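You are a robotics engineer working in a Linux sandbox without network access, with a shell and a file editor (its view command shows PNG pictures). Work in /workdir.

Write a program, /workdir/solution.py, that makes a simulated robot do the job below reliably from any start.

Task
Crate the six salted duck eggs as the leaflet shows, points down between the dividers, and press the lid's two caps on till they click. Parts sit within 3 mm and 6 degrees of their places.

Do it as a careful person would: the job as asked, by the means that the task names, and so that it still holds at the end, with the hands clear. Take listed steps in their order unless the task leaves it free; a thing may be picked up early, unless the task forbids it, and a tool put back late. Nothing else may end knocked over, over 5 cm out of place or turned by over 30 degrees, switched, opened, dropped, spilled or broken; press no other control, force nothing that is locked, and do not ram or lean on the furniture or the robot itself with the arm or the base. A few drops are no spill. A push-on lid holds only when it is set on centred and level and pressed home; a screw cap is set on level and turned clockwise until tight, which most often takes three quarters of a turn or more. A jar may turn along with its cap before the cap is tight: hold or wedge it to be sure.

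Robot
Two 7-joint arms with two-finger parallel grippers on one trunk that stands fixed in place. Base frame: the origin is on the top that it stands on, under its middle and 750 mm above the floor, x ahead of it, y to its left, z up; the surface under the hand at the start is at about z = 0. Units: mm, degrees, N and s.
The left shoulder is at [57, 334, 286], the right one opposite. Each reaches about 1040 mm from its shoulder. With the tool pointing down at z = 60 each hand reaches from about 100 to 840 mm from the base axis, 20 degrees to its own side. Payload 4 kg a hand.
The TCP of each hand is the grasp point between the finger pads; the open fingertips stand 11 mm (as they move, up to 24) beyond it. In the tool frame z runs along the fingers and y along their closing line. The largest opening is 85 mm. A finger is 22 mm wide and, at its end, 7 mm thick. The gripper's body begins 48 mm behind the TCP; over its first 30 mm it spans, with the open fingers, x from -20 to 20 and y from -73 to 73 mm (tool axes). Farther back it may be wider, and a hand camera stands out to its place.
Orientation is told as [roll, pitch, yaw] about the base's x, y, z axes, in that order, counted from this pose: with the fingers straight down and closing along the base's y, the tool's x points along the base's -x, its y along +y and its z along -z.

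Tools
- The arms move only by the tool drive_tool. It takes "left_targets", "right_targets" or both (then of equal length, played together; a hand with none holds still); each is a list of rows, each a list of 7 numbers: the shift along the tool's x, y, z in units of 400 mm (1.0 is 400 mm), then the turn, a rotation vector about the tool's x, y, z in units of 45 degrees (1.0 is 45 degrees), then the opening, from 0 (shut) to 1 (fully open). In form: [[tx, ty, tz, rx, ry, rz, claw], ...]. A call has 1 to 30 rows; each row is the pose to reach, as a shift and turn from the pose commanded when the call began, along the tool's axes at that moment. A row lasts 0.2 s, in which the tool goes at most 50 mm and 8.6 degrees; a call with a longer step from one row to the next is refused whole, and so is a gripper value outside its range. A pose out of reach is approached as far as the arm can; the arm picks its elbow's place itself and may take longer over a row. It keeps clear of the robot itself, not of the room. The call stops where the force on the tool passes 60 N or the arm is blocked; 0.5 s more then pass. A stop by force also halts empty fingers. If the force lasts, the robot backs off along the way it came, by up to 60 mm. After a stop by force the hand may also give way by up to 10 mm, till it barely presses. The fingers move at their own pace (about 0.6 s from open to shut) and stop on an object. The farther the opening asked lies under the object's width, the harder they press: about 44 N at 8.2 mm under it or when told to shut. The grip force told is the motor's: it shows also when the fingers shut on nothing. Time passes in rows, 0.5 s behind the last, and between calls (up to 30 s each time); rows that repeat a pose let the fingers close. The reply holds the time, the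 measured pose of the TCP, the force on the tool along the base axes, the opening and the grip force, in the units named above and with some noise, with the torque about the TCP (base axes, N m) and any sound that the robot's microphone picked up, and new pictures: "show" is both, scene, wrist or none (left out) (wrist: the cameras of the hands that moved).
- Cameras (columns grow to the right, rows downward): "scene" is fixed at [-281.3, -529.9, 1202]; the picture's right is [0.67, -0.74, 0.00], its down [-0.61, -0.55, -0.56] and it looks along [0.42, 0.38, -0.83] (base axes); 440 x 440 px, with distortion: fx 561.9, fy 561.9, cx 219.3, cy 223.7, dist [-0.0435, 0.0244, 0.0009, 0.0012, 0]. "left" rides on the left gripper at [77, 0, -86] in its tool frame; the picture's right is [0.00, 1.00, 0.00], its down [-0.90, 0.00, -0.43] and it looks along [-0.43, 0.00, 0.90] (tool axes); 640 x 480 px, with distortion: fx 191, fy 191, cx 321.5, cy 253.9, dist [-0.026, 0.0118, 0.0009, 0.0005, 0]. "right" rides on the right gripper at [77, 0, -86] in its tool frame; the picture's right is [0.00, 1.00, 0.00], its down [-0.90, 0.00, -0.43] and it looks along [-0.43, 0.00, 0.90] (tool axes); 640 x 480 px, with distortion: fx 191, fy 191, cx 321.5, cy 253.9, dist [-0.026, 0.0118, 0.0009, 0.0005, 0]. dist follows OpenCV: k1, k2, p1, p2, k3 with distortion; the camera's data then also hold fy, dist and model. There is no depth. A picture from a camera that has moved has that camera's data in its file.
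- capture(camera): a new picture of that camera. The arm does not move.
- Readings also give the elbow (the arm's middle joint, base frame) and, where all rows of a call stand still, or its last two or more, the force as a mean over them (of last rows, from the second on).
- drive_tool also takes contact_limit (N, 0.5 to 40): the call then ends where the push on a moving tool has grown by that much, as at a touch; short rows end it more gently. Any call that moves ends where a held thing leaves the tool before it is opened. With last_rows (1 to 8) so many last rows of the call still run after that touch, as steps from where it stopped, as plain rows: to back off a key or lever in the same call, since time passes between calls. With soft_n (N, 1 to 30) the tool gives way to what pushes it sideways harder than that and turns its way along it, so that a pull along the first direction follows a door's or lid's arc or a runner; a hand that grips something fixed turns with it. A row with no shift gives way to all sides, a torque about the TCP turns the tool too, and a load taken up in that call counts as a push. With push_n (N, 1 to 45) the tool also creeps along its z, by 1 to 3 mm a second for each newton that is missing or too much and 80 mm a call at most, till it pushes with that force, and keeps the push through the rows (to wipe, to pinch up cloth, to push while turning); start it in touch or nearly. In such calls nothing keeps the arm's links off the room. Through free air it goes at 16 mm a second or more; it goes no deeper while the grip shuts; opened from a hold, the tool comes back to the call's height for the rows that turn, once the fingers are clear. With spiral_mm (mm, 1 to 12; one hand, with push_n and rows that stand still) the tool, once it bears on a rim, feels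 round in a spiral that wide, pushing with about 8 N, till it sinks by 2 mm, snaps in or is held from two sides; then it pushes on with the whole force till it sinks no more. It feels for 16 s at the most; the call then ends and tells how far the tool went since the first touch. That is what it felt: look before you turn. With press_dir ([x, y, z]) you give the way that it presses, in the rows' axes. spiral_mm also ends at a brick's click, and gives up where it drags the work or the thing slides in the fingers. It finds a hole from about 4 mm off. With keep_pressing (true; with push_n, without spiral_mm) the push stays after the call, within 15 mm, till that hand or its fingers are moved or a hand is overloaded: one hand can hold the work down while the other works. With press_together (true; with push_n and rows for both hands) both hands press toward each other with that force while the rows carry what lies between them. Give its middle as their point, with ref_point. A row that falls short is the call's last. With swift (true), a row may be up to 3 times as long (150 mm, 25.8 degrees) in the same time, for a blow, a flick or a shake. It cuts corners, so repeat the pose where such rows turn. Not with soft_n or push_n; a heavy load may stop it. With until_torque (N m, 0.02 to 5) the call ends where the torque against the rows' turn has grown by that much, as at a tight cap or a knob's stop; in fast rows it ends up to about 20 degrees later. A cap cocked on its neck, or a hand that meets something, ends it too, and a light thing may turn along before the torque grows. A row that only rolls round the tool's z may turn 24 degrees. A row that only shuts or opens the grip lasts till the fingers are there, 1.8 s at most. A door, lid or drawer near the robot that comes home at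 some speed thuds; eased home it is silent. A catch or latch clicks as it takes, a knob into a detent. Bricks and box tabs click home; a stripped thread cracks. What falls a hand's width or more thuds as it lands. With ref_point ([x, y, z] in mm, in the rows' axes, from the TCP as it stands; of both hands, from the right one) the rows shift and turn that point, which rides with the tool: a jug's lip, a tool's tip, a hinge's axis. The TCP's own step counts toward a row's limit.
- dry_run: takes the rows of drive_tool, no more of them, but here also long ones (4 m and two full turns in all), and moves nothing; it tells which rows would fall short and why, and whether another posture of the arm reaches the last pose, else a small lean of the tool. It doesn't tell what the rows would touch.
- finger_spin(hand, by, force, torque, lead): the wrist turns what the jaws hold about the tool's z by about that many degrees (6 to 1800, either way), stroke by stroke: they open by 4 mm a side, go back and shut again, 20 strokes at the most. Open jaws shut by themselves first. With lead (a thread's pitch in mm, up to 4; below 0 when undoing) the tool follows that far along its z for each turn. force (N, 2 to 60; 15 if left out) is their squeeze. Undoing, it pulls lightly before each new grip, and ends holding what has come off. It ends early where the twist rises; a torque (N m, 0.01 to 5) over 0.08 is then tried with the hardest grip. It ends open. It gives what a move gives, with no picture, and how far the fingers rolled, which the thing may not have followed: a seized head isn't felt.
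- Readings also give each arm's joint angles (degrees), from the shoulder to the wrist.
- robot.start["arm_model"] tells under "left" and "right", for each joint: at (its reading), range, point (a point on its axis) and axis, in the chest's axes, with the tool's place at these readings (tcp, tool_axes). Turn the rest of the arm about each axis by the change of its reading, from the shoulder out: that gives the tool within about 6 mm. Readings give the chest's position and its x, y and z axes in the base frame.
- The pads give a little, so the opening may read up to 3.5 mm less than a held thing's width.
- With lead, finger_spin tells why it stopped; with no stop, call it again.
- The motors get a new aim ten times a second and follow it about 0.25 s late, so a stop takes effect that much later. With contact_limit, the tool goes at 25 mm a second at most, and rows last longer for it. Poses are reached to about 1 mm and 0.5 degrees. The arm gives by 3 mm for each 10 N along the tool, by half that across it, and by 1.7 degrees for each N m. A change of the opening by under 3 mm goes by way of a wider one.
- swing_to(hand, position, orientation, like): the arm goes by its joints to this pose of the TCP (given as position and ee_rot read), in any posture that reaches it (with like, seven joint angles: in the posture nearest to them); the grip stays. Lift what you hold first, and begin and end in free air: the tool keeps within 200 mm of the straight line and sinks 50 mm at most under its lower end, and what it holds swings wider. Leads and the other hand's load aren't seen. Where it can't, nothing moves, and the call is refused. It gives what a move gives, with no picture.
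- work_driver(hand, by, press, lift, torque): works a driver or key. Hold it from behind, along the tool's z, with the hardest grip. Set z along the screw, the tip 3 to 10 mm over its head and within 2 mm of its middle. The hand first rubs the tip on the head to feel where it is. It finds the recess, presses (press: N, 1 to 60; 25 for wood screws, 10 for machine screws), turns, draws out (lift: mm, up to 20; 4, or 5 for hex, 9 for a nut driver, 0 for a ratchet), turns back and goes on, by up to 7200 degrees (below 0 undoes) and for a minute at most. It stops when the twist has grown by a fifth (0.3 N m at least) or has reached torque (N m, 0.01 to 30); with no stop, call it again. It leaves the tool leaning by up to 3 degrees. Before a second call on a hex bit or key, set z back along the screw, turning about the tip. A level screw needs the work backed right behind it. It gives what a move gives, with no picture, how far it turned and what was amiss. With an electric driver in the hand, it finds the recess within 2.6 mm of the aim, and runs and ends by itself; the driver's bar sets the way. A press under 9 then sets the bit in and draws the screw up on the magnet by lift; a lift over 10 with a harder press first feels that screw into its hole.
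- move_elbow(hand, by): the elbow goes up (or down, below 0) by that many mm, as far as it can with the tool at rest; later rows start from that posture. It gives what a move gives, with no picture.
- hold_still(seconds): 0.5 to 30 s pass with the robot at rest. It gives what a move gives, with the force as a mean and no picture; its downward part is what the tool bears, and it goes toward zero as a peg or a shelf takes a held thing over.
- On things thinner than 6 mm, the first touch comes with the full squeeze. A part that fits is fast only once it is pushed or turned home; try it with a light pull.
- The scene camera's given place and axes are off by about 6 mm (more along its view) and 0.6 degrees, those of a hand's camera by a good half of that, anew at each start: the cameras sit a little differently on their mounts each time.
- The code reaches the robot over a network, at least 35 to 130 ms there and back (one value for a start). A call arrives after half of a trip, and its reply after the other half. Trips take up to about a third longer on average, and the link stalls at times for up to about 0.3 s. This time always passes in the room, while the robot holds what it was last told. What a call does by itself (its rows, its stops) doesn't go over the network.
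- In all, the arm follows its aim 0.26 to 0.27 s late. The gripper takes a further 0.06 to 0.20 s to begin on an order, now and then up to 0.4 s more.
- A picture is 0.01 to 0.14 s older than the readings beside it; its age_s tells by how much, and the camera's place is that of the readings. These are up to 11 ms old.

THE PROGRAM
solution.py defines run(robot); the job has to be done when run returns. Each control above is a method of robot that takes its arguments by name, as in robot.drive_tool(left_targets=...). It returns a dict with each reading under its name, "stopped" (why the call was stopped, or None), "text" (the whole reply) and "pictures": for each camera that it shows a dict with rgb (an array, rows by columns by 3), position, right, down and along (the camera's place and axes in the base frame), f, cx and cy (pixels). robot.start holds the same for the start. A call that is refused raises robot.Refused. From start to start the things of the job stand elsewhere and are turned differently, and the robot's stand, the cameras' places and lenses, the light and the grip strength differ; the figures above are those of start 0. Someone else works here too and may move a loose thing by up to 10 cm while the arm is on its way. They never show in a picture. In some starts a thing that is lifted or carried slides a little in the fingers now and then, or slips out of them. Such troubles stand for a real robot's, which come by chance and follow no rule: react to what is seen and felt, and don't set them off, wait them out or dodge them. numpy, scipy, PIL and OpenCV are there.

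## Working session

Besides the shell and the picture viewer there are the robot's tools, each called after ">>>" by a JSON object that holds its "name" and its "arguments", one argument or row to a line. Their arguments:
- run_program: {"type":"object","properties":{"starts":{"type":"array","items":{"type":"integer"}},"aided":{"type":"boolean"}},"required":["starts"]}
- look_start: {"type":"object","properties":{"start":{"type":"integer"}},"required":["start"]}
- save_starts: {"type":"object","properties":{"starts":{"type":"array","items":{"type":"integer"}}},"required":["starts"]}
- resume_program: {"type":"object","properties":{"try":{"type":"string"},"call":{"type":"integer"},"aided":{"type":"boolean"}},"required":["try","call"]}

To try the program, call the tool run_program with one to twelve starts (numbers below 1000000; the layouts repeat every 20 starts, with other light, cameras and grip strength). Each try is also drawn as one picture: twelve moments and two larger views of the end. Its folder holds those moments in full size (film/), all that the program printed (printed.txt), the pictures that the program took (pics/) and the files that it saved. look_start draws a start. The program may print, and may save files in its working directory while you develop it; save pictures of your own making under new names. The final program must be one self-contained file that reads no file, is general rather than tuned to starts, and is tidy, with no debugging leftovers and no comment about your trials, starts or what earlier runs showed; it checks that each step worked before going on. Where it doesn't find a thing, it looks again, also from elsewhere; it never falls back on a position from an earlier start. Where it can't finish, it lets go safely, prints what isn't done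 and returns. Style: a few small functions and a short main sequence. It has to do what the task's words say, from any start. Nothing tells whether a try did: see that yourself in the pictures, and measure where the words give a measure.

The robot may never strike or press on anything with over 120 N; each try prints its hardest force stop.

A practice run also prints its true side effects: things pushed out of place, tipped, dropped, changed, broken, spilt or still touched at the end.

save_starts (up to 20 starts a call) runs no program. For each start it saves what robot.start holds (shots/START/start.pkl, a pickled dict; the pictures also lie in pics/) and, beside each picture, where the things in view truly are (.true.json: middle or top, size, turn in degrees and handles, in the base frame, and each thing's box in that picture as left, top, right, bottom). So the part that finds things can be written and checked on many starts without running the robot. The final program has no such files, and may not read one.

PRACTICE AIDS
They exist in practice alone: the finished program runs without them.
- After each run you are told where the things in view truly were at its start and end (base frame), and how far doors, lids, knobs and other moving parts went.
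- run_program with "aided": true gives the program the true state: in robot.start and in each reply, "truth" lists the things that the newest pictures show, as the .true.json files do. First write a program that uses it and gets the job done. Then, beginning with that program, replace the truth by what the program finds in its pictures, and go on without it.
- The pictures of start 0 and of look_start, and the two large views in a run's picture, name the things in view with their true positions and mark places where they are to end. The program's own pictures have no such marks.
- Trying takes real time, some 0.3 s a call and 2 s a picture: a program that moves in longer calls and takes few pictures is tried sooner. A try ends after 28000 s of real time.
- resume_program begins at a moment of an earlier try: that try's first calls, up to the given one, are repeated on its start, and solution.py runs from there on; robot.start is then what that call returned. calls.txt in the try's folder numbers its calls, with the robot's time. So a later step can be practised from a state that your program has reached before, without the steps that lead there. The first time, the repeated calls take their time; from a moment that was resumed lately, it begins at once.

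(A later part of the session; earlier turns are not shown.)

>>> {"name": "run_program", "arguments": {
  "starts": [42,43,44,45],
  "aided": true
}}

```text
start 42: the program ran to its end; ended at 1055 s after 628 calls; force stops 0; side effects: none; picture: runs/032_start42/film.png
truly, at the start (base frame, mm): egg crate middle [344.0, 5.0, 51.0], turned 62.0 degrees; salted duck egg middle [268.0, 328.0, 40.0], turned -92.0 degrees; salted duck egg middle [264.0, 228.0, 40.0], turned -92.0 degrees; salted duck egg middle [353.0, 325.0, 40.0], turned -92.0 degrees; salted duck egg middle [349.0, 225.0, 40.0], turned -92.0 degrees; salted duck egg middle [438.0, 322.0, 40.0], turned -92.0 degrees; salted duck egg middle [434.0, 222.0, 40.0], turned -92.0 degrees; long divider middle [305.0, -255.0, 29.0], turned -90.0 degrees; short divider middle [250.0, -229.0, 29.0], turned 0.0 degrees; short divider middle [250.0, -361.0, 29.0], turned 0.0 degrees; slatted lid middle [450.0, -295.0, 43.0], turned -90.0 degrees; post cap middle [301.0, -398.0, 18.0], turned 63.0 degrees; post cap middle [345.0, -405.0, 18.0], turned -90.0 degrees; egg crate leaflet middle [646.0, 9.0, 133.0], turned -90.0 degrees; egg board middle [366.0, 274.0, 15.0], turned -92.0 degrees; crate parts board middle [380.0, -295.0, 15.0], turned -90.0 degrees
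truly, at the end (base frame, mm): egg crate middle [344.0, 6.0, 51.0], turned 62.0 degrees; salted duck egg middle [342.0, -59.0, 43.0], turned -147.0 degrees; salted duck egg middle [346.0, 71.0, 44.0], turned 141.0 degrees; salted duck egg middle [398.0, 43.0, 44.0], turned -169.0 degrees; salted duck egg middle [291.0, -31.0, 43.0], turned -149.0 degrees; salted duck egg middle [370.0, -9.0, 44.0], turned 117.0 degrees; salted duck egg middle [318.0, 20.0, 43.0], turned -59.0 degrees; long divider middle [344.0, 6.0, 30.0], turned 61.0 degrees; short divider middle [330.0, -20.0, 30.0], turned 62.0 degrees; short divider middle [358.0, 31.0, 30.0], turned 62.0 degrees; slatted lid middle [344.0, 6.0, 76.0], turned -119.0 degrees; post cap middle [391.0, 92.0, 98.0], turned -102.0 degrees; post cap middle [297.0, -80.0, 98.0], turned -32.0 degrees; crate parts board middle [380.0, -295.0, 15.0], turned -90.0 degrees; egg board middle [367.0, 274.0, 15.0], turned -92.0 degrees; egg crate leaflet middle [646.0, 9.0, 133.0], turned -90.0 degrees
The crate is packed and both caps have clicked.

start 43: the program ran to its end; ended at 931 s after 519 calls; force stops 0; side effects: none; picture: runs/032_start43/film.png
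truly, at the start (base frame, mm): egg crate middle [349.0, 114.0, 51.0], turned -125.0 degrees; salted duck egg middle [275.0, 437.0, 40.0], turned -92.0 degrees; salted duck egg middle [270.0, 338.0, 40.0], turned -92.0 degrees; salted duck egg middle [360.0, 434.0, 40.0], turned -92.0 degrees; salted duck egg middle [355.0, 334.0, 40.0], turned -92.0 degrees; salted duck egg middle [444.0, 430.0, 40.0], turned -92.0 degrees; salted duck egg middle [440.0, 330.0, 40.0], turned -92.0 degrees; long divider middle [288.0, -173.0, 29.0], turned -96.0 degrees; short divider middle [236.0, -142.0, 29.0], turned -6.0 degrees; short divider middle [223.0, -273.0, 29.0], turned -6.0 degrees; slatted lid middle [430.0, -216.0, 43.0], turned -91.0 degrees; post cap middle [270.0, -297.0, 18.0], turned -96.0 degrees; post cap middle [313.0, -327.0, 18.0], turned -96.0 degrees; egg crate leaflet middle [646.0, 109.0, 133.0], turned -90.0 degrees; crate parts board middle [358.0, -221.0, 15.0], turned -96.0 degrees; egg board middle [372.0, 383.0, 15.0], turned -92.0 degrees
truly, at the end (base frame, mm): egg crate middle [262.0, 95.0, 51.0], turned -117.0 degrees; salted duck egg middle [289.0, 81.0, 43.0], turned 62.0 degrees; salted duck egg middle [262.0, 30.0, 43.0], turned -149.0 degrees; salted duck egg middle [209.0, 57.0, 43.0], turned -177.0 degrees; salted duck egg middle [315.0, 133.0, 44.0], turned -168.0 degrees; salted duck egg middle [263.0, 159.0, 43.0], turned 94.0 degrees; salted duck egg middle [236.0, 108.0, 44.0], turned -79.0 degrees; long divider middle [262.0, 95.0, 30.0], turned -117.0 degrees; short divider middle [249.0, 69.0, 30.0], turned -117.0 degrees; short divider middle [276.0, 120.0, 30.0], turned 63.0 degrees; slatted lid middle [263.0, 95.0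, 76.0], turned -117.0 degrees; post cap middle [307.0, 182.0, 98.0], turned 177.0 degrees; post cap middle [217.0, 8.0, 98.0], turned -169.0 degrees; egg board middle [372.0, 382.0, 15.0], turned -93.0 degrees; crate parts board middle [358.0, -221.0, 15.0], turned -96.0 degrees; folded yellow t-shirt middle [242.0, -630.0, 31.0], turned -89.0 degrees
The crate is packed and both caps have clicked.

start 44: the program ran to its end; ended at 1357 s after 728 calls; force stops 0; side effects: none; picture: runs/032_start44/film.png
truly, at the start (base frame, mm): egg crate middle [330.0, 1.0, 51.0], turned -100.0 degrees; salted duck egg middle [261.0, 359.0, 40.0], turned -93.0 degrees; salted duck egg middle [256.0, 260.0, 40.0], turned -93.0 degrees; salted duck egg middle [346.0, 355.0, 40.0], turned -93.0 degrees; salted duck egg middle [341.0, 255.0, 40.0], turned -93.0 degrees; salted duck egg middle [431.0, 350.0, 40.0], turned -93.0 degrees; salted duck egg middle [426.0, 251.0, 40.0], turned -93.0 degrees; long divider middle [281.0, -265.0, 29.0], turned -96.0 degrees; short divider middle [229.0, -233.0, 29.0], turned -6.0 degrees; short divider middle [214.0, -365.0, 29.0], turned -6.0 degrees; slatted lid middle [421.0, -321.0, 43.0], turned -96.0 degrees; post cap middle [262.0, -389.0, 18.0], turned -96.0 degrees; post cap middle [304.0, -419.0, 18.0], turned -96.0 degrees; egg crate leaflet middle [646.0, 9.0, 133.0], turned -90.0 degrees; crate parts board middle [351.0, -313.0, 15.0], turned -96.0 degrees; egg board middle [359.0, 304.0, 15.0], turned -93.0 degrees
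truly, at the end (base frame, mm): egg crate middle [332.0, -1.0, 51.0], turned -100.0 degrees; salted duck egg middle [351.0, -63.0, 43.0], turned -131.0 degrees; salted duck egg middle [371.0, 52.0, 43.0], turned 49.0 degrees; salted duck egg middle [294.0, -53.0, 44.0], turned -148.0 degrees; salted duck egg middle [361.0, -6.0, 44.0], turned -108.0 degrees; salted duck egg middle [303.0, 4.0, 44.0], turned -62.0 degrees; salted duck egg middle [313.0, 61.0, 44.0], turned -44.0 degrees; long divider middle [332.0, -1.0, 30.0], turned -100.0 degrees; short divider middle [328.0, -30.0, 30.0], turned 81.0 degrees; short divider middle [337.0, 28.0, 30.0], turned -99.0 degrees; slatted lid middle [332.0, 0.0, 76.0], turned 80.0 degrees; post cap middle [349.0, 96.0, 98.0], turned -165.0 degrees; post cap middle [316.0, -97.0, 98.0], turned 109.0 degrees; crate parts board middle [351.0, -313.0, 15.0], turned -96.0 degrees; egg board middle [358.0, 303.0, 15.0], turned -93.0 degrees; egg crate leaflet middle [646.0, 9.0, 133.0], turned -90.0 degrees
The crate is packed and both caps have clicked.

start 45: the program ran to its end; ended at 1356 s after 590 calls; force stops 0; side effects: none; picture: runs/032_start45/film.png
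truly, at the start (base frame, mm): egg crate middle [291.0, 125.0, 51.0], turned -73.0 degrees; salted duck egg middle [230.0, 465.0, 40.0], turned -90.0 degrees; salted duck egg middle [230.0, 365.0, 40.0], turned -90.0 degrees; salted duck egg middle [315.0, 465.0, 40.0], turned -90.0 degrees; salted duck egg middle [315.0, 365.0, 40.0], turned -90.0 degrees; salted duck egg middle [400.0, 465.0, 40.0], turned -90.0 degrees; salted duck egg middle [400.0, 365.0, 40.0], turned -90.0 degrees; long divider middle [243.0, -123.0, 29.0], turned -89.0 degrees; short divider middle [188.0, -98.0, 29.0], turned 1.0 degrees; short divider middle [190.0, -230.0, 29.0], turned 1.0 degrees; slatted lid middle [389.0, -160.0, 43.0], turned -89.0 degrees; post cap middle [240.0, -248.0, 18.0], turned -89.0 degrees; post cap middle [299.0, -278.0, 18.0], turned -156.0 degrees; egg board middle [330.0, 415.0, 15.0], turned -90.0 degrees; egg crate leaflet middle [596.0, 159.0, 133.0], turned -90.0 degrees; crate parts board middle [319.0, -162.0, 15.0], turned -89.0 degrees
truly, at the end (base frame, mm): egg crate middle [291.0, 125.0, 51.0], turned -74.0 degrees; salted duck egg middle [111.0, 442.0, 22.0], turned -101.0 degrees; salted duck egg middle [335.0, 78.0, 44.0], turned -89.0 degrees; salted duck egg middle [319.0, 134.0, 44.0], turned -154.0 degrees; salted duck egg middle [231.0, 261.0, 22.0], turned 107.0 degrees; salted duck egg middle [247.0, 173.0, 43.0], turned -44.0 degrees; salted duck egg middle [304.0, 189.0, 44.0], turned -119.0 degrees; long divider middle [291.0, 126.0, 30.0], turned -74.0 degrees; short divider middle [300.0, 98.0, 30.0], turned 106.0 degrees; short divider middle [284.0, 153.0, 30.0], turned 106.0 degrees; slatted lid middle [389.0,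 -160.0, 43.0], turned -89.0 degrees; post cap middle [241.0, -248.0, 18.0], turned -89.0 degrees; post cap middle [299.0, -278.0, 18.0], turned -156.0 degrees; egg board middle [330.0, 415.0, 15.0], turned -90.0 degrees; crate parts board middle [320.0, -162.0, 15.0], turned -89.0 degrees; egg crate leaflet middle [596.0, 159.0, 133.0], turned -90.0 degrees
Stopped: no egg lies where it can be picked up. Not done: egg, egg, lid, cap, cap
```

```bash
cd /workdir; dev/S 32 | grep -v -E "again: the \w+ is not where it was exp|is to be seen|heard: thud$" | cut -c1-200 | head -90
```

```text
032_start42 | j1 71 j4 135 j7 169 sw1 | j1 66 j4 138 j7 148 sw2 | tilts 10.6/11 0.5/1 13.2/13 1.5/1 12.7/12 4.3/4 0.3/1 10.4/9 1.0/2 12.2/12 6.1/6 2.2/2 7.1/7 0.2/0 | low r5:0.9 l0:0.5 l5:0.9 l0:11.2 
   @150 Trying again: egg dropped at row 2
   @250 Trying again: egg dropped at row 2
   @336 fallen egg [436.  317.9  40.2] 92 true [436.0, 318.0, 41.0] 89
   @343 pf 0 ok 72
   @356 fallen egg [436.2 216.8  40.6] 24 true [436.0, 216.0, 41.0] 24
   @363 pf 0 ok 4
   @375 fallen egg [435.7 221.5  40.1] 3 true [435.0, 221.0, 41.0] 2
   @470 fallen egg [307.5 246.6  30.2] 73 true [308.0, 246.0, 30.0] 76
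   @477 pf 0 ok 53
   @489 fallen egg [436.2 219.8  40.3] 12 true [436.0, 219.0, 41.0] 11
   @538 Trying again: lid dropped at row 2
   @601 Trying again: cap dropped at row 4
   FINAL 0/0 1/0 1/0 1/1 0/1 1/3 0/0 1/1 1/0 0/0 1/0 1/0
032_start43 | j1 69 j4 138 j7 175 sw2 | j1 85 j4 138 j7 154 sw2 | tilts 8.7/9 0.7/1 0.5/0 11.4/11 3.0/2 6.9/7 0.5/1 13.4/12 3.0/3 10.8/10 1.5/1 | low r0:-0.1 l0:0.5 r1:0.6 l0:10.7 l4:0.7 l0:11.5 r5:11
   @156 Trying again: egg dropped at row 4
   @259 fallen egg [323.1 395.2  31.3] 72 true [323.0, 395.0, 30.0] 76
   @266 pf 0 ok 52
   @267 Trying again: egg dropped at row 2
   @275 fallen egg [330.9 401.   30.3] 72 true [331.0, 401.0, 30.0] 76
   @282 pf 0 ok 52
   @294 fallen egg [361.  432.6  40.5] 13 true [361.0, 432.0, 41.0] 11
   @424 Trying again: lid dropped at row 2
   @490 Trying again: cap dropped at row 5
   FINAL 0/0 1/0 0/0 1/2 1/1 1/1 1/0 1/0 0/2 1/0 1/0 1/0
032_start44 | j1 65 j4 139 j7 167 sw1 | j1 79 j4 138 j7 168 sw3 | tilts 10.0/10 0.3/1 8.4/8 0.7/0 2.4/1 6.4/6 1.9/2 7.7/7 0.5/2 5.9/6 0.4/0 | low l0:0.6 l0:0.2 r35:0.7 l0:10.6 l5:0.3 l0:10.5 l4:-0.3 l
   @152 Trying again: egg dropped at row 2
   @228 Trying again: egg dropped at row 2
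   @304 fallen egg [276.7 151.5  28. ] 62 true [278.0, 154.0, 23.0] 92
   @307 pf 0 the egg is not where it was expected
   @319 fallen egg [276.8 152.9  21.2] 96 true [278.0, 154.0, 23.0] 92
   @326 pf 90 ok 96
   @338 fallen egg [427.9 248.6  40.4] 89 true [428.0, 249.0, 40.0] 87
   @345 pf 0 ok 69
   @357 fallen egg [426.5 248.4  40.2] 14 true [426.0, 248.0, 40.0] 13
   @393 fallen egg [426.5 248.4  40. ] 14 true [426.0, 248.0, 40.0] 13
   @466 fallen egg [347.1 149.9  22.5] 79 true [347.0, 150.0, 22.0] 76
   @469 pf 0 the egg is not where it was expected
   @475 fallen egg [347.  149.8  22.4] 80 true [347.0, 150.0, 22.0] 76
   @477 pf 90 the left hand was stopped on its way
   @483 fallen egg [346.9 149.7  22.3] 79 true [347.0, 150.0, 22.0] 76
   @490 pf 45 ok 79
   @502 fallen egg [425.4 248.4  40.8] 73 true [426.0, 248.0, 41.0] 74
   @509 pf 0 ok 53
   @521 fallen egg [425.6 248.2  40.3] 12 true [425.0, 248.0, 40.0] 11
   @570 Trying again: lid dropped at row 4
   @620 fallen lid [ 383.5 -217.9   25.4] 9 true [383.0, -223.0, 60.0] 9
   @627 pf 0 ok 0
   @639 fallen lid [ 419.8 -320.6    8.1] 0 true [420.0, -320.0, 43.0] 0
   @701 Trying again: cap dropped at row 2
   FINAL 0/0 0/0 1/0 1/1 1/1 1/1 1/0 1/1 0/2 1/0 0/0 1/0
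032_start45 | j1 62 j4 140 j7 175 sw2 | j1 67 j4 136 j7 154 sw1 | tilts 10.8/11 1.7/1 1.4/1 1.2/2 1.4/1 | low r0:0.7 l1:0.8 r0:-0.6 l0:11.2 l6:0.1 l20:10.6 l10:10.5 l0:11.0
   @154 Trying again: egg dropped at row 4
   @221 Trying again: egg dropped at row 5
   @300 fallen egg [230.  261.2  21.7] 77 true [231.0, 261.0, 22.0] 76
   @300 pf -45 the egg cannot be gripped as it lies
   @300 Trying again: no egg lies where it can be picked up
   @336 fallen egg [230. 261.  22.] 76 true [231.0, 261.0, 22.0] 76
   @340 pf 0 the fingers met something by the egg
   @346 fallen egg [229.8 261.   22.1] 77 true [231.0, 261.0, 22.0] 76
   @346 pf 90 the egg cannot be gripped as it lies
   @352 fallen egg [230.1 261.   22.3] 76 true [231.0, 261.0, 22.0] 76
   @352 pf 45 the egg cannot be gripped as it lies
   @358 fallen egg [229.9 261.   21.9] 76 true [231.0, 261.0, 22.0] 76
   @358 pf -45 the egg cannot be gripped as it lies
   @358 Trying again: no egg lies where it can be picked up
   @395 fallen egg [230.1 261.1  22. ] 76 true [231.0, 261.0, 22.0] 76
   @399 pf 0 the fingers met something by the egg
   @417 Trying again: no egg lies where it can be picked up
   @459 fallen egg [231.3 260.9  24.6] 130 true [231.0, 261.0, 22.0] 76
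   @459 pf 90 the egg cannot be gripped as it lies
   @471 Trying again: no egg lies where it can be picked up
   @507 fallen egg [231.2 261.   24.8] 131 true [231.0, 261.0, 22.0] 76
   @512 pf 0 the fingers met something by the egg
   @518 fallen egg [229.8 260.9  21.9] 75 true [231.0, 261.0, 22.0] 76
   @518 pf 90 the egg cannot be gripped as it lies
   @524 fallen egg [229.9 261.2  22.1] 77 true [231.0, 261.0, 22.0] 76
   @524 pf 45 the egg cannot be gripped as it lies
   @530 Trying again: no egg lies where it can be picked up
   @566 fallen egg [231.2 260.9  24.6] 130 true [231.0, 261.0, 22.0] 76
   @571 pf 0 the fingers met something by the egg
   @577 fallen egg [229.9 261.1  21.9] 77 true [231.0, 261.0, 22.0] 76
   @577 pf 90 the egg cannot be gripped as it lies
   @583 fallen egg [230.1 261.1  21.9] 77 true [231.0, 261.0, 22.0] 76
   @583 pf 45 the egg cannot be gripped as it lies
   @589 fallen egg [230.  261.1  21.9] 77 true [231.0, 261.0, 22.0] 76
   @589 pf -45 the egg cannot be gripped as it lies
   @589 Stopped: no egg lies where it can be picked up. Not done: egg, egg, lid, cap, cap
   FINAL 1/0 1/0 1/0 1/2 1/2 58/2 1/2 59/1 1/1 303/0 475/0 300/0
```

```bash
cd /workdir && cp -r src /tmp/src_032 && dev/B && grep -c SLIPS solution.py
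```

```text
0
```

>>> {"name": "run_program", "arguments": {
  "starts": [100,101,102,103,104,105,106,107,108,109,110,111]
}}

```text
start 100: the program ran to its end; ended at 649 s after 370 calls; force stops 0; side effects: none; picture: runs/033_start100/film.png
truly, at the start (base frame, mm): egg crate middle [282.0, 41.0, 51.0], turned -95.0 degrees; salted duck egg middle [225.0, 384.0, 40.0], turned -94.0 degrees; salted duck egg middle [219.0, 284.0, 40.0], turned -94.0 degrees; salted duck egg middle [310.0, 378.0, 40.0], turned -94.0 degrees; salted duck egg middle [304.0, 279.0, 40.0], turned -94.0 degrees; salted duck egg middle [395.0, 373.0, 40.0], turned -94.0 degrees; salted duck egg middle [388.0, 273.0, 40.0], turned -94.0 degrees; long divider middle [255.0, -205.0, 29.0], turned -90.0 degrees; short divider middle [200.0, -179.0, 29.0], turned 0.0 degrees; short divider middle [200.0, -311.0, 29.0], turned 0.0 degrees; slatted lid middle [400.0, -245.0, 43.0], turned -90.0 degrees; post cap middle [250.0, -330.0, 18.0], turned -90.0 degrees; post cap middle [295.0, -355.0, 18.0], turned -90.0 degrees; egg crate leaflet middle [596.0, 59.0, 133.0], turned -90.0 degrees; crate parts board middle [330.0, -245.0, 15.0], turned -90.0 degrees; egg board middle [322.0, 327.0, 15.0], turned -94.0 degrees
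truly, at the end (base frame, mm): egg crate middle [282.0, 42.0, 51.0], turned -95.0 degrees; salted duck egg middle [248.0, -14.0, 44.0], turned -29.0 degrees; salted duck egg middle [307.0, -18.0, 44.0], turned -84.0 degrees; salted duck egg middle [253.0, 44.0, 43.0], turned -4.0 degrees; salted duck egg middle [312.0, 40.0, 44.0], turned 96.0 degrees; salted duck egg middle [257.0, 101.0, 43.0], turned 84.0 degrees; salted duck egg middle [316.0, 97.0, 44.0], turned -119.0 degrees; long divider middle [282.0, 41.0, 30.0], turned -95.0 degrees; short divider middle [279.0, 12.0, 30.0], turned 85.0 degrees; short divider middle [284.0, 71.0, 30.0], turned 85.0 degrees; slatted lid middle [282.0, 42.0, 76.0], turned -95.0 degrees; post cap middle [290.0, 139.0, 98.0], turned -49.0 degrees; post cap middle [274.0, -56.0, 98.0], turned -154.0 degrees; egg board middle [322.0, 327.0, 15.0], turned -93.0 degrees; crate parts board middle [330.0, -245.0, 15.0], turned -90.0 degrees; egg crate leaflet middle [596.0, 59.0, 133.0], turned -90.0 degrees
The crate is packed and both caps have clicked.

start 101: the program ran to its end; ended at 658 s after 393 calls; force stops 0; side effects: none; picture: runs/033_start101/film.png
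truly, at the start (base frame, mm): egg crate middle [296.0, 2.0, 51.0], turned -76.0 degrees; salted duck egg middle [277.0, 339.0, 40.0], turned -93.0 degrees; salted duck egg middle [273.0, 239.0, 40.0], turned -93.0 degrees; salted duck egg middle [362.0, 335.0, 40.0], turned -93.0 degrees; salted duck egg middle [357.0, 235.0, 40.0], turned -93.0 degrees; salted duck egg middle [447.0, 331.0, 40.0], turned -93.0 degrees; salted duck egg middle [442.0, 231.0, 40.0], turned -93.0 degrees; long divider middle [287.0, -266.0, 29.0], turned -90.0 degrees; short divider middle [232.0, -239.0, 29.0], turned 0.0 degrees; short divider middle [231.0, -371.0, 29.0], turned 0.0 degrees; slatted lid middle [431.0, -307.0, 43.0], turned -90.0 degrees; post cap middle [281.0, -391.0, 18.0], turned -90.0 degrees; post cap middle [325.0, -416.0, 18.0], turned -90.0 degrees; egg board middle [375.0, 285.0, 15.0], turned -93.0 degrees; egg crate leaflet middle [650.0, 22.0, 133.0], turned -90.0 degrees; crate parts board middle [361.0, -306.0, 15.0], turned -90.0 degrees
truly, at the end (base frame, mm): egg crate middle [295.0, 3.0, 51.0], turned -75.0 degrees; salted duck egg middle [338.0, -45.0, 44.0], turned -95.0 degrees; salted duck egg middle [281.0, -60.0, 44.0], turned 26.0 degrees; salted duck egg middle [323.0, 11.0, 44.0], turned -126.0 degrees; salted duck egg middle [266.0, -4.0, 43.0], turned 166.0 degrees; salted duck egg middle [308.0, 67.0, 44.0], turned -123.0 degrees; salted duck egg middle [251.0, 51.0, 43.0], turned 165.0 degrees; long divider middle [295.0, 3.0, 30.0], turned -75.0 degrees; short divider middle [303.0, -24.0, 30.0], turned 105.0 degrees; short divider middle [288.0, 31.0, 30.0], turned -75.0 degrees; slatted lid middle [295.0, 3.0, 76.0],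 turned -75.0 degrees; post cap middle [269.0, 98.0, 98.0], turned -150.0 degrees; post cap middle [320.0, -91.0, 98.0], turned -31.0 degrees; crate parts board middle [361.0, -306.0, 15.0], turned -90.0 degrees; egg board middle [375.0, 284.0, 15.0], turned -93.0 degrees; egg crate leaflet middle [650.0, 22.0, 133.0], turned -90.0 degrees
The crate is packed and both caps have clicked.

start 102: the program ran to its end; ended at 657 s after 371 calls; force stops 0; side effects: none; picture: runs/033_start102/film.png
truly, at the start (base frame, mm): egg crate middle [344.0, 5.0, 51.0], turned 62.0 degrees; salted duck egg middle [268.0, 328.0, 40.0], turned -92.0 degrees; salted duck egg middle [264.0, 228.0, 40.0], turned -92.0 degrees; salted duck egg middle [353.0, 325.0, 40.0], turned -92.0 degrees; salted duck egg middle [349.0, 225.0, 40.0], turned -92.0 degrees; salted duck egg middle [438.0, 322.0, 40.0], turned -92.0 degrees; salted duck egg middle [434.0, 222.0, 40.0], turned -92.0 degrees; long divider middle [305.0, -255.0, 29.0], turned -90.0 degrees; short divider middle [250.0, -229.0, 29.0], turned 0.0 degrees; short divider middle [250.0, -361.0, 29.0], turned 0.0 degrees; slatted lid middle [450.0, -295.0, 43.0], turned -90.0 degrees; post cap middle [301.0, -398.0, 18.0], turned 63.0 degrees; post cap middle [345.0, -405.0, 18.0], turned -90.0 degrees; egg board middle [366.0, 274.0, 15.0], turned -92.0 degrees; crate parts board middle [380.0, -295.0, 15.0], turned -90.0 degrees; egg crate leaflet middle [646.0, 9.0, 133.0], turned -90.0 degrees
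truly, at the end (base frame, mm): egg crate middle [344.0, 4.0, 51.0], turned 61.0 degrees; salted duck egg middle [341.0, -60.0, 43.0], turned -149.0 degrees; salted duck egg middle [369.0, -10.0, 43.0], turned -59.0 degrees; salted duck egg middle [398.0, 40.0, 44.0], turned -173.0 degrees; salted duck egg middle [290.0, -32.0, 44.0], turned -142.0 degrees; salted duck egg middle [318.0, 19.0, 43.0], turned -87.0 degrees; salted duck egg middle [347.0, 70.0, 43.0], turned -60.0 degrees; long divider middle [344.0, 4.0, 30.0], turned 61.0 degrees; short divider middle [330.0, -21.0, 30.0], turned 61.0 degrees; short divider middle [358.0, 29.0, 30.0], turned 61.0 degrees; slatted lid middle [344.0, 5.0, 76.0], turned -119.0 degrees; post cap middle [392.0, 90.0, 98.0], turned -12.0 degrees; post cap middle [296.0, -81.0, 98.0], turned -30.0 degrees; crate parts board middle [380.0, -295.0, 15.0], turned -90.0 degrees; egg board middle [367.0, 275.0, 15.0], turned -92.0 degrees; egg crate leaflet middle [646.0, 9.0, 133.0], turned -90.0 degrees
The crate is packed and both caps have clicked.

start 103: the program ran to its end; ended at 1114 s after 533 calls; force stops 0; side effects: none; picture: runs/033_start103/film.png
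truly, at the start (base frame, mm): egg crate middle [349.0, 114.0, 51.0], turned -125.0 degrees; salted duck egg middle [275.0, 437.0, 40.0], turned -92.0 degrees; salted duck egg middle [270.0, 338.0, 40.0], turned -92.0 degrees; salted duck egg middle [360.0, 434.0, 40.0], turned -92.0 degrees; salted duck egg middle [355.0, 334.0, 40.0], turned -92.0 degrees; salted duck egg middle [444.0, 430.0, 40.0], turned -92.0 degrees; salted duck egg middle [440.0, 330.0, 40.0], turned -92.0 degrees; long divider middle [288.0, -173.0, 29.0], turned -96.0 degrees; short divider middle [236.0, -142.0, 29.0], turned -6.0 degrees; short divider middle [223.0, -273.0, 29.0], turned -6.0 degrees; slatted lid middle [430.0, -216.0, 43.0], turned -91.0 degrees; post cap middle [270.0, -297.0, 18.0], turned -96.0 degrees; post cap middle [313.0, -327.0, 18.0], turned -96.0 degrees; crate parts board middle [358.0, -221.0, 15.0], turned -96.0 degrees; egg board middle [372.0, 383.0, 15.0], turned -92.0 degrees; egg crate leaflet middle [646.0, 109.0, 133.0], turned -90.0 degrees
truly, at the end (base frame, mm): egg crate middle [350.0, 113.0, 51.0], turned -125.0 degrees; salted duck egg middle [407.0, 144.0, 44.0], turned 36.0 degrees; salted duck egg middle [340.0, 48.0, 44.0], turned 36.0 degrees; salted duck egg middle [293.0, 82.0, 43.0], turned 175.0 degrees; salted duck egg middle [374.0, 96.0, 43.0], turned 176.0 degrees; salted duck egg middle [326.0, 130.0, 43.0], turned -95.0 degrees; salted duck egg middle [359.0, 177.0, 44.0], turned -83.0 degrees; long divider middle [350.0, 114.0, 30.0], turned -125.0 degrees; short divider middle [333.0, 90.0, 30.0], turned -125.0 degrees; short divider middle [366.0, 138.0, 30.0], turned 55.0 degrees; slatted lid middle [350.0, 113.0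, 76.0], turned -125.0 degrees; post cap middle [406.0, 194.0, 98.0], turned -40.0 degrees; post cap middle [332.0, -25.0, 10.0], turned -57.0 degrees; egg board middle [372.0, 384.0, 15.0], turned -92.0 degrees; crate parts board middle [359.0, -221.0, 15.0], turned -96.0 degrees; egg crate leaflet middle [646.0, 109.0, 133.0], turned -90.0 degrees
solution.py:597: UserWarning: Gimbal lock detected. Setting third angle to zero since it is not possible to uniquely determine all angles.
  frame, score, _ = fit(views, kind.shape, frame, spread, pivot=pose(*frame[:3, 3]))
Stopped: no cap lies where it can be picked up. Not done: cap

start 104: the program ran to its end; ended at 729 s after 448 calls; force stops 0; side effects: none; picture: runs/033_start104/film.png
truly, at the start (base frame, mm): egg crate middle [330.0, 1.0, 51.0], turned -100.0 degrees; salted duck egg middle [261.0, 359.0, 40.0], turned -93.0 degrees; salted duck egg middle [256.0, 260.0, 40.0], turned -93.0 degrees; salted duck egg middle [346.0, 355.0, 40.0], turned -93.0 degrees; salted duck egg middle [341.0, 255.0, 40.0], turned -93.0 degrees; salted duck egg middle [431.0, 350.0, 40.0], turned -93.0 degrees; salted duck egg middle [426.0, 250.0, 40.0], turned -93.0 degrees; long divider middle [281.0, -265.0, 29.0], turned -96.0 degrees; short divider middle [229.0, -233.0, 29.0], turned -6.0 degrees; short divider middle [214.0, -365.0, 29.0], turned -6.0 degrees; slatted lid middle [420.0, -321.0, 43.0], turned -96.0 degrees; post cap middle [262.0, -389.0, 18.0], turned -96.0 degrees; post cap middle [304.0, -419.0, 18.0], turned -96.0 degrees; egg crate leaflet middle [646.0, 9.0, 133.0], turned -90.0 degrees; crate parts board middle [351.0, -313.0, 15.0], turned -96.0 degrees; egg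 board middle [359.0, 304.0, 15.0], turned -93.0 degrees
truly, at the end (base frame, mm): egg crate middle [326.0, 1.0, 51.0], turned -100.0 degrees; salted duck egg middle [346.0, -62.0, 43.0], turned -130.0 degrees; salted duck egg middle [356.0, -4.0, 43.0], turned -43.0 degrees; salted duck egg middle [288.0, -52.0, 43.0], turned -159.0 degrees; salted duck egg middle [365.0, 53.0, 43.0], turned -129.0 degrees; salted duck egg middle [297.0, 5.0, 44.0], turned -53.0 degrees; salted duck egg middle [307.0, 63.0, 43.0], turned -40.0 degrees; long divider middle [327.0, 0.0, 30.0], turned -100.0 degrees; short divider middle [322.0, -28.0, 30.0], turned 80.0 degrees; short divider middle [332.0, 29.0, 30.0], turned -100.0 degrees; slatted lid middle [326.0, 0.0, 76.0], turned -99.0 degrees; post cap middle [343.0, 97.0, 98.0], turned -162.0 degrees; post cap middle [310.0, -96.0, 98.0], turned -151.0 degrees; crate parts board middle [350.0, -313.0, 15.0], turned -96.0 degrees; egg board middle [358.0, 303.0, 15.0], turned -93.0 degrees; egg crate leaflet middle [646.0, 9.0, 133.0], turned -90.0 degrees
The crate is packed and both caps have clicked.

start 105: the program ran to its end; ended at 1262 s after 580 calls; force stops 1, the hardest at 66 N; side effects: none; picture: runs/033_start105/film.png
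truly, at the start (base frame, mm): egg crate middle [291.0, 125.0, 51.0], turned -73.0 degrees; salted duck egg middle [230.0, 465.0, 40.0], turned -90.0 degrees; salted duck egg middle [230.0, 365.0, 40.0], turned -90.0 degrees; salted duck egg middle [315.0, 465.0, 40.0], turned -90.0 degrees; salted duck egg middle [315.0, 365.0, 40.0], turned -90.0 degrees; salted duck egg middle [400.0, 465.0, 40.0], turned -90.0 degrees; salted duck egg middle [400.0, 365.0, 40.0], turned -90.0 degrees; long divider middle [243.0, -123.0, 29.0], turned -89.0 degrees; short divider middle [188.0, -98.0, 29.0], turned 1.0 degrees; short divider middle [190.0, -230.0, 29.0], turned 1.0 degrees; slatted lid middle [389.0, -160.0, 43.0], turned -89.0 degrees; post cap middle [240.0, -248.0, 18.0], turned -89.0 degrees; post cap middle [299.0, -278.0, 18.0], turned -156.0 degrees; egg board middle [330.0, 415.0, 15.0], turned -90.0 degrees; crate parts board middle [319.0, -162.0, 15.0], turned -89.0 degrees; egg crate leaflet middle [596.0, 159.0, 133.0], turned -90.0 degrees
truly, at the end (base frame, mm): egg crate middle [282.0, 137.0, 51.0], turned -71.0 degrees; salted duck egg middle [272.0, 72.0, 44.0], turned 63.0 degrees; salted duck egg middle [330.0, 91.0, 44.0], turned -87.0 degrees; salted duck egg middle [254.0, 127.0, 44.0], turned 124.0 degrees; salted duck egg middle [310.0, 146.0, 43.0], turned 108.0 degrees; salted duck egg middle [235.0, 182.0, 43.0], turned -42.0 degrees; salted duck egg middle [291.0, 202.0, 44.0], turned -120.0 degrees; long divider middle [282.0, 137.0, 30.0], turned -71.0 degrees; short divider middle [291.0, 109.0, 30.0], turned 109.0 degrees; short divider middle [273.0, 165.0, 30.0], turned 109.0 degrees; slatted lid middle [282.0, 137.0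, 76.0], turned -71.0 degrees; post cap middle [250.0, 230.0, 98.0], turned -37.0 degrees; post cap middle [313.0, 44.0, 98.0], turned 129.0 degrees; egg board middle [329.0, 414.0, 15.0], turned -90.0 degrees; crate parts board middle [318.0, -161.0, 15.0], turned -89.0 degrees; folded yellow t-shirt middle [192.0, -580.0, 31.0], turned -89.0 degrees
solution.py:597: UserWarning: Gimbal lock detected. Setting third angle to zero since it is not possible to uniquely determine all angles.
  frame, score, _ = fit(views, kind.shape, frame, spread, pivot=pose(*frame[:3, 3]))
solution.py:587: UserWarning: Gimbal lock detected. Setting third angle to zero since it is not possible to uniquely determine all angles.
  frame, score, _ = fit(views, kind.shape, guess, spread, blockers, pivot)
The crate is packed and both caps have clicked.

start 106: the program ran to its end; ended at 767 s after 427 calls; force stops 0; side effects: none; picture: runs/033_start106/film.png
truly, at the start (base frame, mm): egg crate middle [294.0, 33.0, 51.0], turned -98.0 degrees; salted duck egg middle [219.0, 358.0, 40.0], turned -92.0 degrees; salted duck egg middle [216.0, 258.0, 40.0], turned -92.0 degrees; salted duck egg middle [304.0, 355.0, 40.0], turned -92.0 degrees; salted duck egg middle [301.0, 255.0, 40.0], turned -92.0 degrees; salted duck egg middle [389.0, 352.0, 40.0], turned -92.0 degrees; salted duck egg middle [386.0, 252.0, 40.0], turned -92.0 degrees; long divider middle [221.0, -272.0, 29.0], turned -87.0 degrees; short divider middle [165.0, -249.0, 29.0], turned 3.0 degrees; short divider middle [171.0, -381.0, 29.0], turned 3.0 degrees; slatted lid middle [368.0, -305.0, 43.0], turned -87.0 degrees; post cap middle [222.0, -397.0, 18.0], turned -87.0 degrees;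 post cap middle [268.0, -420.0, 18.0], turned -87.0 degrees; egg crate leaflet middle [596.0, 9.0, 133.0], turned -90.0 degrees; egg board middle [318.0, 304.0, 15.0], turned -92.0 degrees; crate parts board middle [298.0, -308.0, 15.0], turned -87.0 degrees
truly, at the end (base frame, mm): egg crate middle [285.0, 41.0, 51.0], turned -98.0 degrees; salted duck egg middle [305.0, -21.0, 43.0], turned -98.0 degrees; salted duck egg middle [247.0, -12.0, 43.0], turned -38.0 degrees; salted duck egg middle [313.0, 36.0, 43.0], turned -12.0 degrees; salted duck egg middle [322.0, 94.0, 43.0], turned -7.0 degrees; salted duck egg middle [255.0, 44.0, 44.0], turned 118.0 degrees; salted duck egg middle [264.0, 103.0, 43.0], turned -38.0 degrees; long divider middle [285.0, 41.0, 30.0], turned -98.0 degrees; short divider middle [281.0, 12.0, 30.0], turned 82.0 degrees; short divider middle [289.0, 69.0, 30.0], turned -98.0 degrees; slatted lid middle [285.0, 41.0, 76.0], turned -98.0 degrees; post cap middle [299.0, 138.0, 98.0], turned 142.0 degrees; post cap middle [270.0, -56.0, 98.0], turned -22.0 degrees; crate parts board middle [299.0, -308.0, 15.0], turned -87.0 degrees; egg board middle [317.0, 305.0, 15.0], turned -92.0 degrees; egg crate leaflet middle [596.0, 9.0, 133.0], turned -90.0 degrees
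The crate is packed and both caps have clicked.

start 107: the program ran to its end; ended at 735 s after 426 calls; force stops 0; side effects: none; picture: runs/033_start107/film.png
truly, at the start (base frame, mm): egg crate middle [291.0, 10.0, 51.0], turned -73.0 degrees; salted duck egg middle [268.0, 314.0, 40.0], turned -87.0 degrees; salted duck egg middle [272.0, 214.0, 40.0], turned -87.0 degrees; salted duck egg middle [353.0, 317.0, 40.0], turned -87.0 degrees; salted duck egg middle [357.0, 217.0, 40.0], turned -87.0 degrees; salted duck egg middle [438.0, 321.0, 40.0], turned -87.0 degrees; salted duck egg middle [442.0, 221.0, 40.0], turned -87.0 degrees; long divider middle [305.0, -255.0, 29.0], turned -90.0 degrees; short divider middle [250.0, -229.0, 29.0], turned 0.0 degrees; short divider middle [250.0, -361.0, 29.0], turned 0.0 degrees; slatted lid middle [450.0, -295.0, 43.0], turned -90.0 degrees; post cap middle [300.0, -380.0, 18.0], turned -90.0 degrees; post cap middle [345.0, -405.0, 18.0], turned -90.0 degrees; crate parts board middle [380.0, -295.0, 15.0], turned -90.0 degrees; egg board middle [370.0, 268.0, 15.0], turned -88.0 degrees; egg crate leaflet middle [650.0, 22.0, 133.0], turned -90.0 degrees
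truly, at the end (base frame, mm): egg crate middle [290.0, 8.0, 51.0], turned -73.0 degrees; salted duck egg middle [335.0, -39.0, 43.0], turned -103.0 degrees; salted duck egg middle [279.0, -56.0, 44.0], turned 30.0 degrees; salted duck egg middle [318.0, 17.0, 44.0], turned -109.0 degrees; salted duck egg middle [262.0, 0.0, 43.0], turned 167.0 degrees; salted duck egg middle [302.0, 73.0, 44.0], turned -118.0 degrees; salted duck egg middle [245.0, 56.0, 43.0], turned 167.0 degrees; long divider middle [291.0, 8.0, 30.0], turned 107.0 degrees; short divider middle [299.0, -20.0, 30.0], turned 107.0 degrees; short divider middle [282.0, 36.0, 30.0], turned 107.0 degrees; slatted lid middle [289.0, 8.0, 76.0], turned -73.0 degrees; post cap middle [262.0, 102.0, 98.0], turned -134.0 degrees; post cap middle [318.0, -86.0, 98.0], turned -29.0 degrees; crate parts board middle [381.0, -295.0, 15.0], turned -90.0 degrees; egg board middle [371.0, 269.0, 15.0], turned -88.0 degrees; egg crate leaflet middle [650.0, 22.0, 133.0], turned -90.0 degrees
The crate is packed and both caps have clicked.

start 108: the program ran to its end; ended at 654 s after 382 calls; force stops 0; side effects: none; picture: runs/033_start108/film.png
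truly, at the start (base frame, mm): egg crate middle [340.0, 22.0, 51.0], turned -76.0 degrees; salted duck egg middle [272.0, 335.0, 40.0], turned -93.0 degrees; salted duck egg middle [267.0, 235.0, 40.0], turned -93.0 degrees; salted duck egg middle [357.0, 331.0, 40.0], turned -93.0 degrees; salted duck egg middle [352.0, 231.0, 40.0], turned -93.0 degrees; salted duck egg middle [442.0, 327.0, 40.0], turned -93.0 degrees; salted duck egg middle [437.0, 227.0, 40.0], turned -93.0 degrees; long divider middle [274.0, -244.0, 29.0], turned -95.0 degrees; short divider middle [222.0, -213.0, 29.0], turned -5.0 degrees; short divider middle [211.0, -344.0, 29.0], turned -5.0 degrees; slatted lid middle [415.0, -296.0, 43.0], turned -95.0 degrees; post cap middle [259.0, -368.0, 18.0], turned -95.0 degrees; post cap middle [300.0, -415.0, 18.0], turned 17.0 degrees; crate parts board middle [346.0, -290.0, 15.0], turned -95.0 degrees; egg board middle [370.0, 280.0, 15.0], turned -93.0 degrees; egg crate leaflet middle [637.0, 13.0, 133.0], turned -90.0 degrees
truly, at the end (base frame, mm): egg crate middle [342.0, 26.0, 51.0], turned -75.0 degrees; salted duck egg middle [386.0, -22.0, 43.0], turned -105.0 degrees; salted duck egg middle [329.0, -38.0, 43.0], turned 165.0 degrees; salted duck egg middle [370.0, 33.0, 44.0], turned -125.0 degrees; salted duck egg middle [313.0, 18.0, 43.0], turned 166.0 degrees; salted duck egg middle [298.0, 74.0, 44.0], turned 147.0 degrees; salted duck egg middle [355.0, 90.0, 43.0], turned -105.0 degrees; long divider middle [342.0, 26.0, 30.0], turned -75.0 degrees; short divider middle [350.0, -2.0, 30.0], turned 105.0 degrees; short divider middle [335.0, 54.0, 30.0], turned -75.0 degrees; slatted lid middle [342.0, 26.0, 76.0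], turned -75.0 degrees; post cap middle [316.0, 120.0, 98.0], turned -65.0 degrees; post cap middle [368.0, -69.0, 98.0], turned -148.0 degrees; egg board middle [369.0, 283.0, 15.0], turned -93.0 degrees; crate parts board middle [350.0, -290.0, 15.0], turned -95.0 degrees; egg crate leaflet middle [637.0, 13.0, 133.0], turned -90.0 degrees
The crate is packed and both caps have clicked.

start 109: the program ran to its end; ended at 696 s after 400 calls; force stops 0; side effects: none; picture: runs/033_start109/film.png
truly, at the start (base frame, mm): egg crate middle [281.0, -11.0, 51.0], turned -67.0 degrees; salted duck egg middle [267.0, 359.0, 40.0], turned -90.0 degrees; salted duck egg middle [266.0, 259.0, 40.0], turned -90.0 degrees; salted duck egg middle [352.0, 359.0, 40.0], turned -90.0 degrees; salted duck egg middle [351.0, 259.0, 40.0], turned -90.0 degrees; salted duck egg middle [437.0, 358.0, 40.0], turned -90.0 degrees; salted duck egg middle [436.0, 258.0, 40.0], turned -90.0 degrees; long divider middle [277.0, -262.0, 29.0], turned -91.0 degrees; short divider middle [223.0, -235.0, 29.0], turned -1.0 degrees; short divider middle [220.0, -367.0, 29.0], turned -1.0 degrees; slatted lid middle [421.0, -305.0, 43.0], turned -91.0 degrees; post cap middle [269.0, -387.0, 18.0], turned -91.0 degrees; post cap middle [308.0, -427.0, 18.0], turned -88.0 degrees; crate parts board middle [351.0, -304.0, 15.0], turned -91.0 degrees; egg board middle [367.0, 309.0, 15.0], turned -90.0 degrees; egg crate leaflet middle [633.0, 31.0, 133.0], turned -89.0 degrees
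truly, at the end (base frame, mm): egg crate middle [280.0, -15.0, 51.0], turned -66.0 degrees; salted duck egg middle [331.0, -56.0, 44.0], turned -77.0 degrees; salted duck egg middle [277.0, -81.0, 43.0], turned 175.0 degrees; salted duck egg middle [307.0, -3.0, 44.0], turned -113.0 degrees; salted duck egg middle [253.0, -27.0, 43.0], turned 174.0 degrees; salted duck egg middle [284.0, 49.0, 44.0], turned -111.0 degrees; salted duck egg middle [230.0, 26.0, 43.0], turned 174.0 degrees; short divider middle [293.0, -41.0, 30.0], turned 114.0 degrees; short divider middle [269.0, 11.0, 30.0], turned -66.0 degrees; slatted lid middle [280.0, -16.0, 76.0], turned -66.0 degrees; post cap middle [240.0, 74.0, 98.0], turned -127.0 degrees; post cap middle [320.0, -105.0, 98.0], turned 86.0 degrees; crate parts board middle [351.0, -304.0, 15.0], turned -91.0 degrees; egg board middle [366.0, 308.0, 15.0], turned -91.0 degrees; egg crate leaflet middle [633.0, 31.0, 133.0], turned -89.0 degrees
The crate is packed and both caps have clicked.

start 110: the program ran to its end; ended at 669 s after 367 calls; force stops 0; side effects: none; picture: runs/033_start110/film.png
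truly, at the start (base frame, mm): egg crate middle [269.0, 26.0, 51.0], turned 9.0 degrees; salted duck egg middle [225.0, 358.0, 40.0], turned -92.0 degrees; salted duck egg middle [221.0, 258.0, 40.0], turned -92.0 degrees; salted duck egg middle [310.0, 355.0, 40.0], turned -92.0 degrees; salted duck egg middle [306.0, 255.0, 40.0], turned -92.0 degrees; salted duck egg middle [395.0, 351.0, 40.0], turned -92.0 degrees; salted duck egg middle [391.0, 252.0, 40.0], turned -92.0 degrees; long divider middle [229.0, -265.0, 29.0], turned -98.0 degrees; short divider middle [161.0, -363.0, 29.0], turned -8.0 degrees; slatted lid middle [368.0, -324.0, 43.0], turned -98.0 degrees; post cap middle [208.0, -388.0, 18.0], turned -98.0 degrees; post cap middle [249.0, -419.0, 18.0], turned -98.0 degrees; egg crate leaflet middle [596.0, 3.0, 133.0], turned -91.0 degrees; egg board middle [323.0, 304.0, 15.0], turned -92.0 degrees; crate parts board middle [298.0, -314.0, 15.0], turned -98.0 degrees
truly, at the end (base frame, mm): egg crate middle [268.0, 24.0, 51.0], turned 9.0 degrees; salted duck egg middle [330.0, 4.0, 43.0], turned -82.0 degrees; salted duck egg middle [273.0, -5.0, 44.0], turned -116.0 degrees; salted duck egg middle [216.0, -14.0, 43.0], turned 99.0 degrees; salted duck egg middle [321.0, 63.0, 43.0], turned 129.0 degrees; salted duck egg middle [264.0, 54.0, 44.0], turned -135.0 degrees; salted duck egg middle [206.0, 45.0, 43.0], turned 159.0 degrees; long divider middle [268.0, 25.0, 30.0], turned 9.0 degrees; short divider middle [240.0, 21.0, 30.0], turned -171.0 degrees; short divider middle [297.0, 29.0, 30.0], turned 9.0 degrees; slatted lid middle [268.0, 24.0, 76.0], turned -171.0 degrees; post cap middle [365.0, 40.0, 98.0], turned -148.0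 degrees; post cap middle [171.0, 9.0, 98.0], turned -133.0 degrees; egg board middle [324.0, 302.0, 15.0], turned -92.0 degrees; crate parts board middle [298.0, -314.0, 15.0], turned -98.0 degrees; egg crate leaflet middle [596.0, 3.0, 133.0], turned -91.0 degrees
The crate is packed and both caps have clicked.

start 111: the program ran to its end; ended at 815 s after 437 calls; force stops 0; side effects: none; picture: runs/033_start111/film.png
truly, at the start (base frame, mm): egg crate middle [236.0, 51.0, 51.0], turned -90.0 degrees; salted duck egg middle [219.0, 378.0, 40.0], turned -88.0 degrees; salted duck egg middle [223.0, 278.0, 40.0], turned -88.0 degrees; salted duck egg middle [304.0, 381.0, 40.0], turned -88.0 degrees; salted duck egg middle [308.0, 281.0, 40.0], turned -88.0 degrees; salted duck egg middle [389.0, 384.0, 40.0], turned -88.0 degrees; salted duck egg middle [393.0, 284.0, 40.0], turned -88.0 degrees; long divider middle [239.0, -196.0, 29.0], turned -88.0 degrees; short divider middle [183.0, -172.0, 29.0], turned 2.0 degrees; short divider middle [188.0, -304.0, 29.0], turned 2.0 degrees; slatted lid middle [386.0, -230.0, 43.0], turned -88.0 degrees; post cap middle [239.0, -321.0, 18.0], turned -88.0 degrees; post cap middle [293.0, -315.0, 18.0], turned 129.0 degrees; egg crate leaflet middle [598.0, 72.0, 133.0], turned -90.0 degrees; egg board middle [321.0, 332.0, 15.0], turned -88.0 degrees; crate parts board middle [316.0, -233.0, 15.0], turned -88.0 degrees
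truly, at the end (base frame, mm): egg crate middle [231.0, 52.0, 51.0], turned -90.0 degrees; salted duck egg middle [261.0, -7.0, 44.0], turned -101.0 degrees; salted duck egg middle [201.0, -6.0, 43.0], turned -30.0 degrees; salted duck egg middle [260.0, 52.0, 44.0], turned -11.0 degrees; salted duck egg middle [201.0, 52.0, 43.0], turned -91.0 degrees; salted duck egg middle [261.0, 109.0, 44.0], turned -134.0 degrees; salted duck egg middle [201.0, 110.0, 43.0], turned 150.0 degrees; long divider middle [231.0, 52.0, 30.0], turned -90.0 degrees; short divider middle [231.0, 80.0, 30.0], turned 90.0 degrees; short divider middle [231.0, 23.0, 30.0], turned 90.0 degrees; slatted lid middle [231.0, 52.0, 76.0], turned -90.0 degrees; post cap middle [231.0, 150.0, 98.0], turned -59.0 degrees; post cap middle [231.0, -46.0, 98.0], turned 53.0 degrees; egg board middle [321.0, 332.0, 15.0], turned -88.0 degrees; crate parts board middle [315.0, -233.0, 15.0], turned -88.0 degrees; egg crate leaflet middle [598.0, 72.0, 133.0], turned -90.0 degrees
The crate is packed and both caps have clicked.
```

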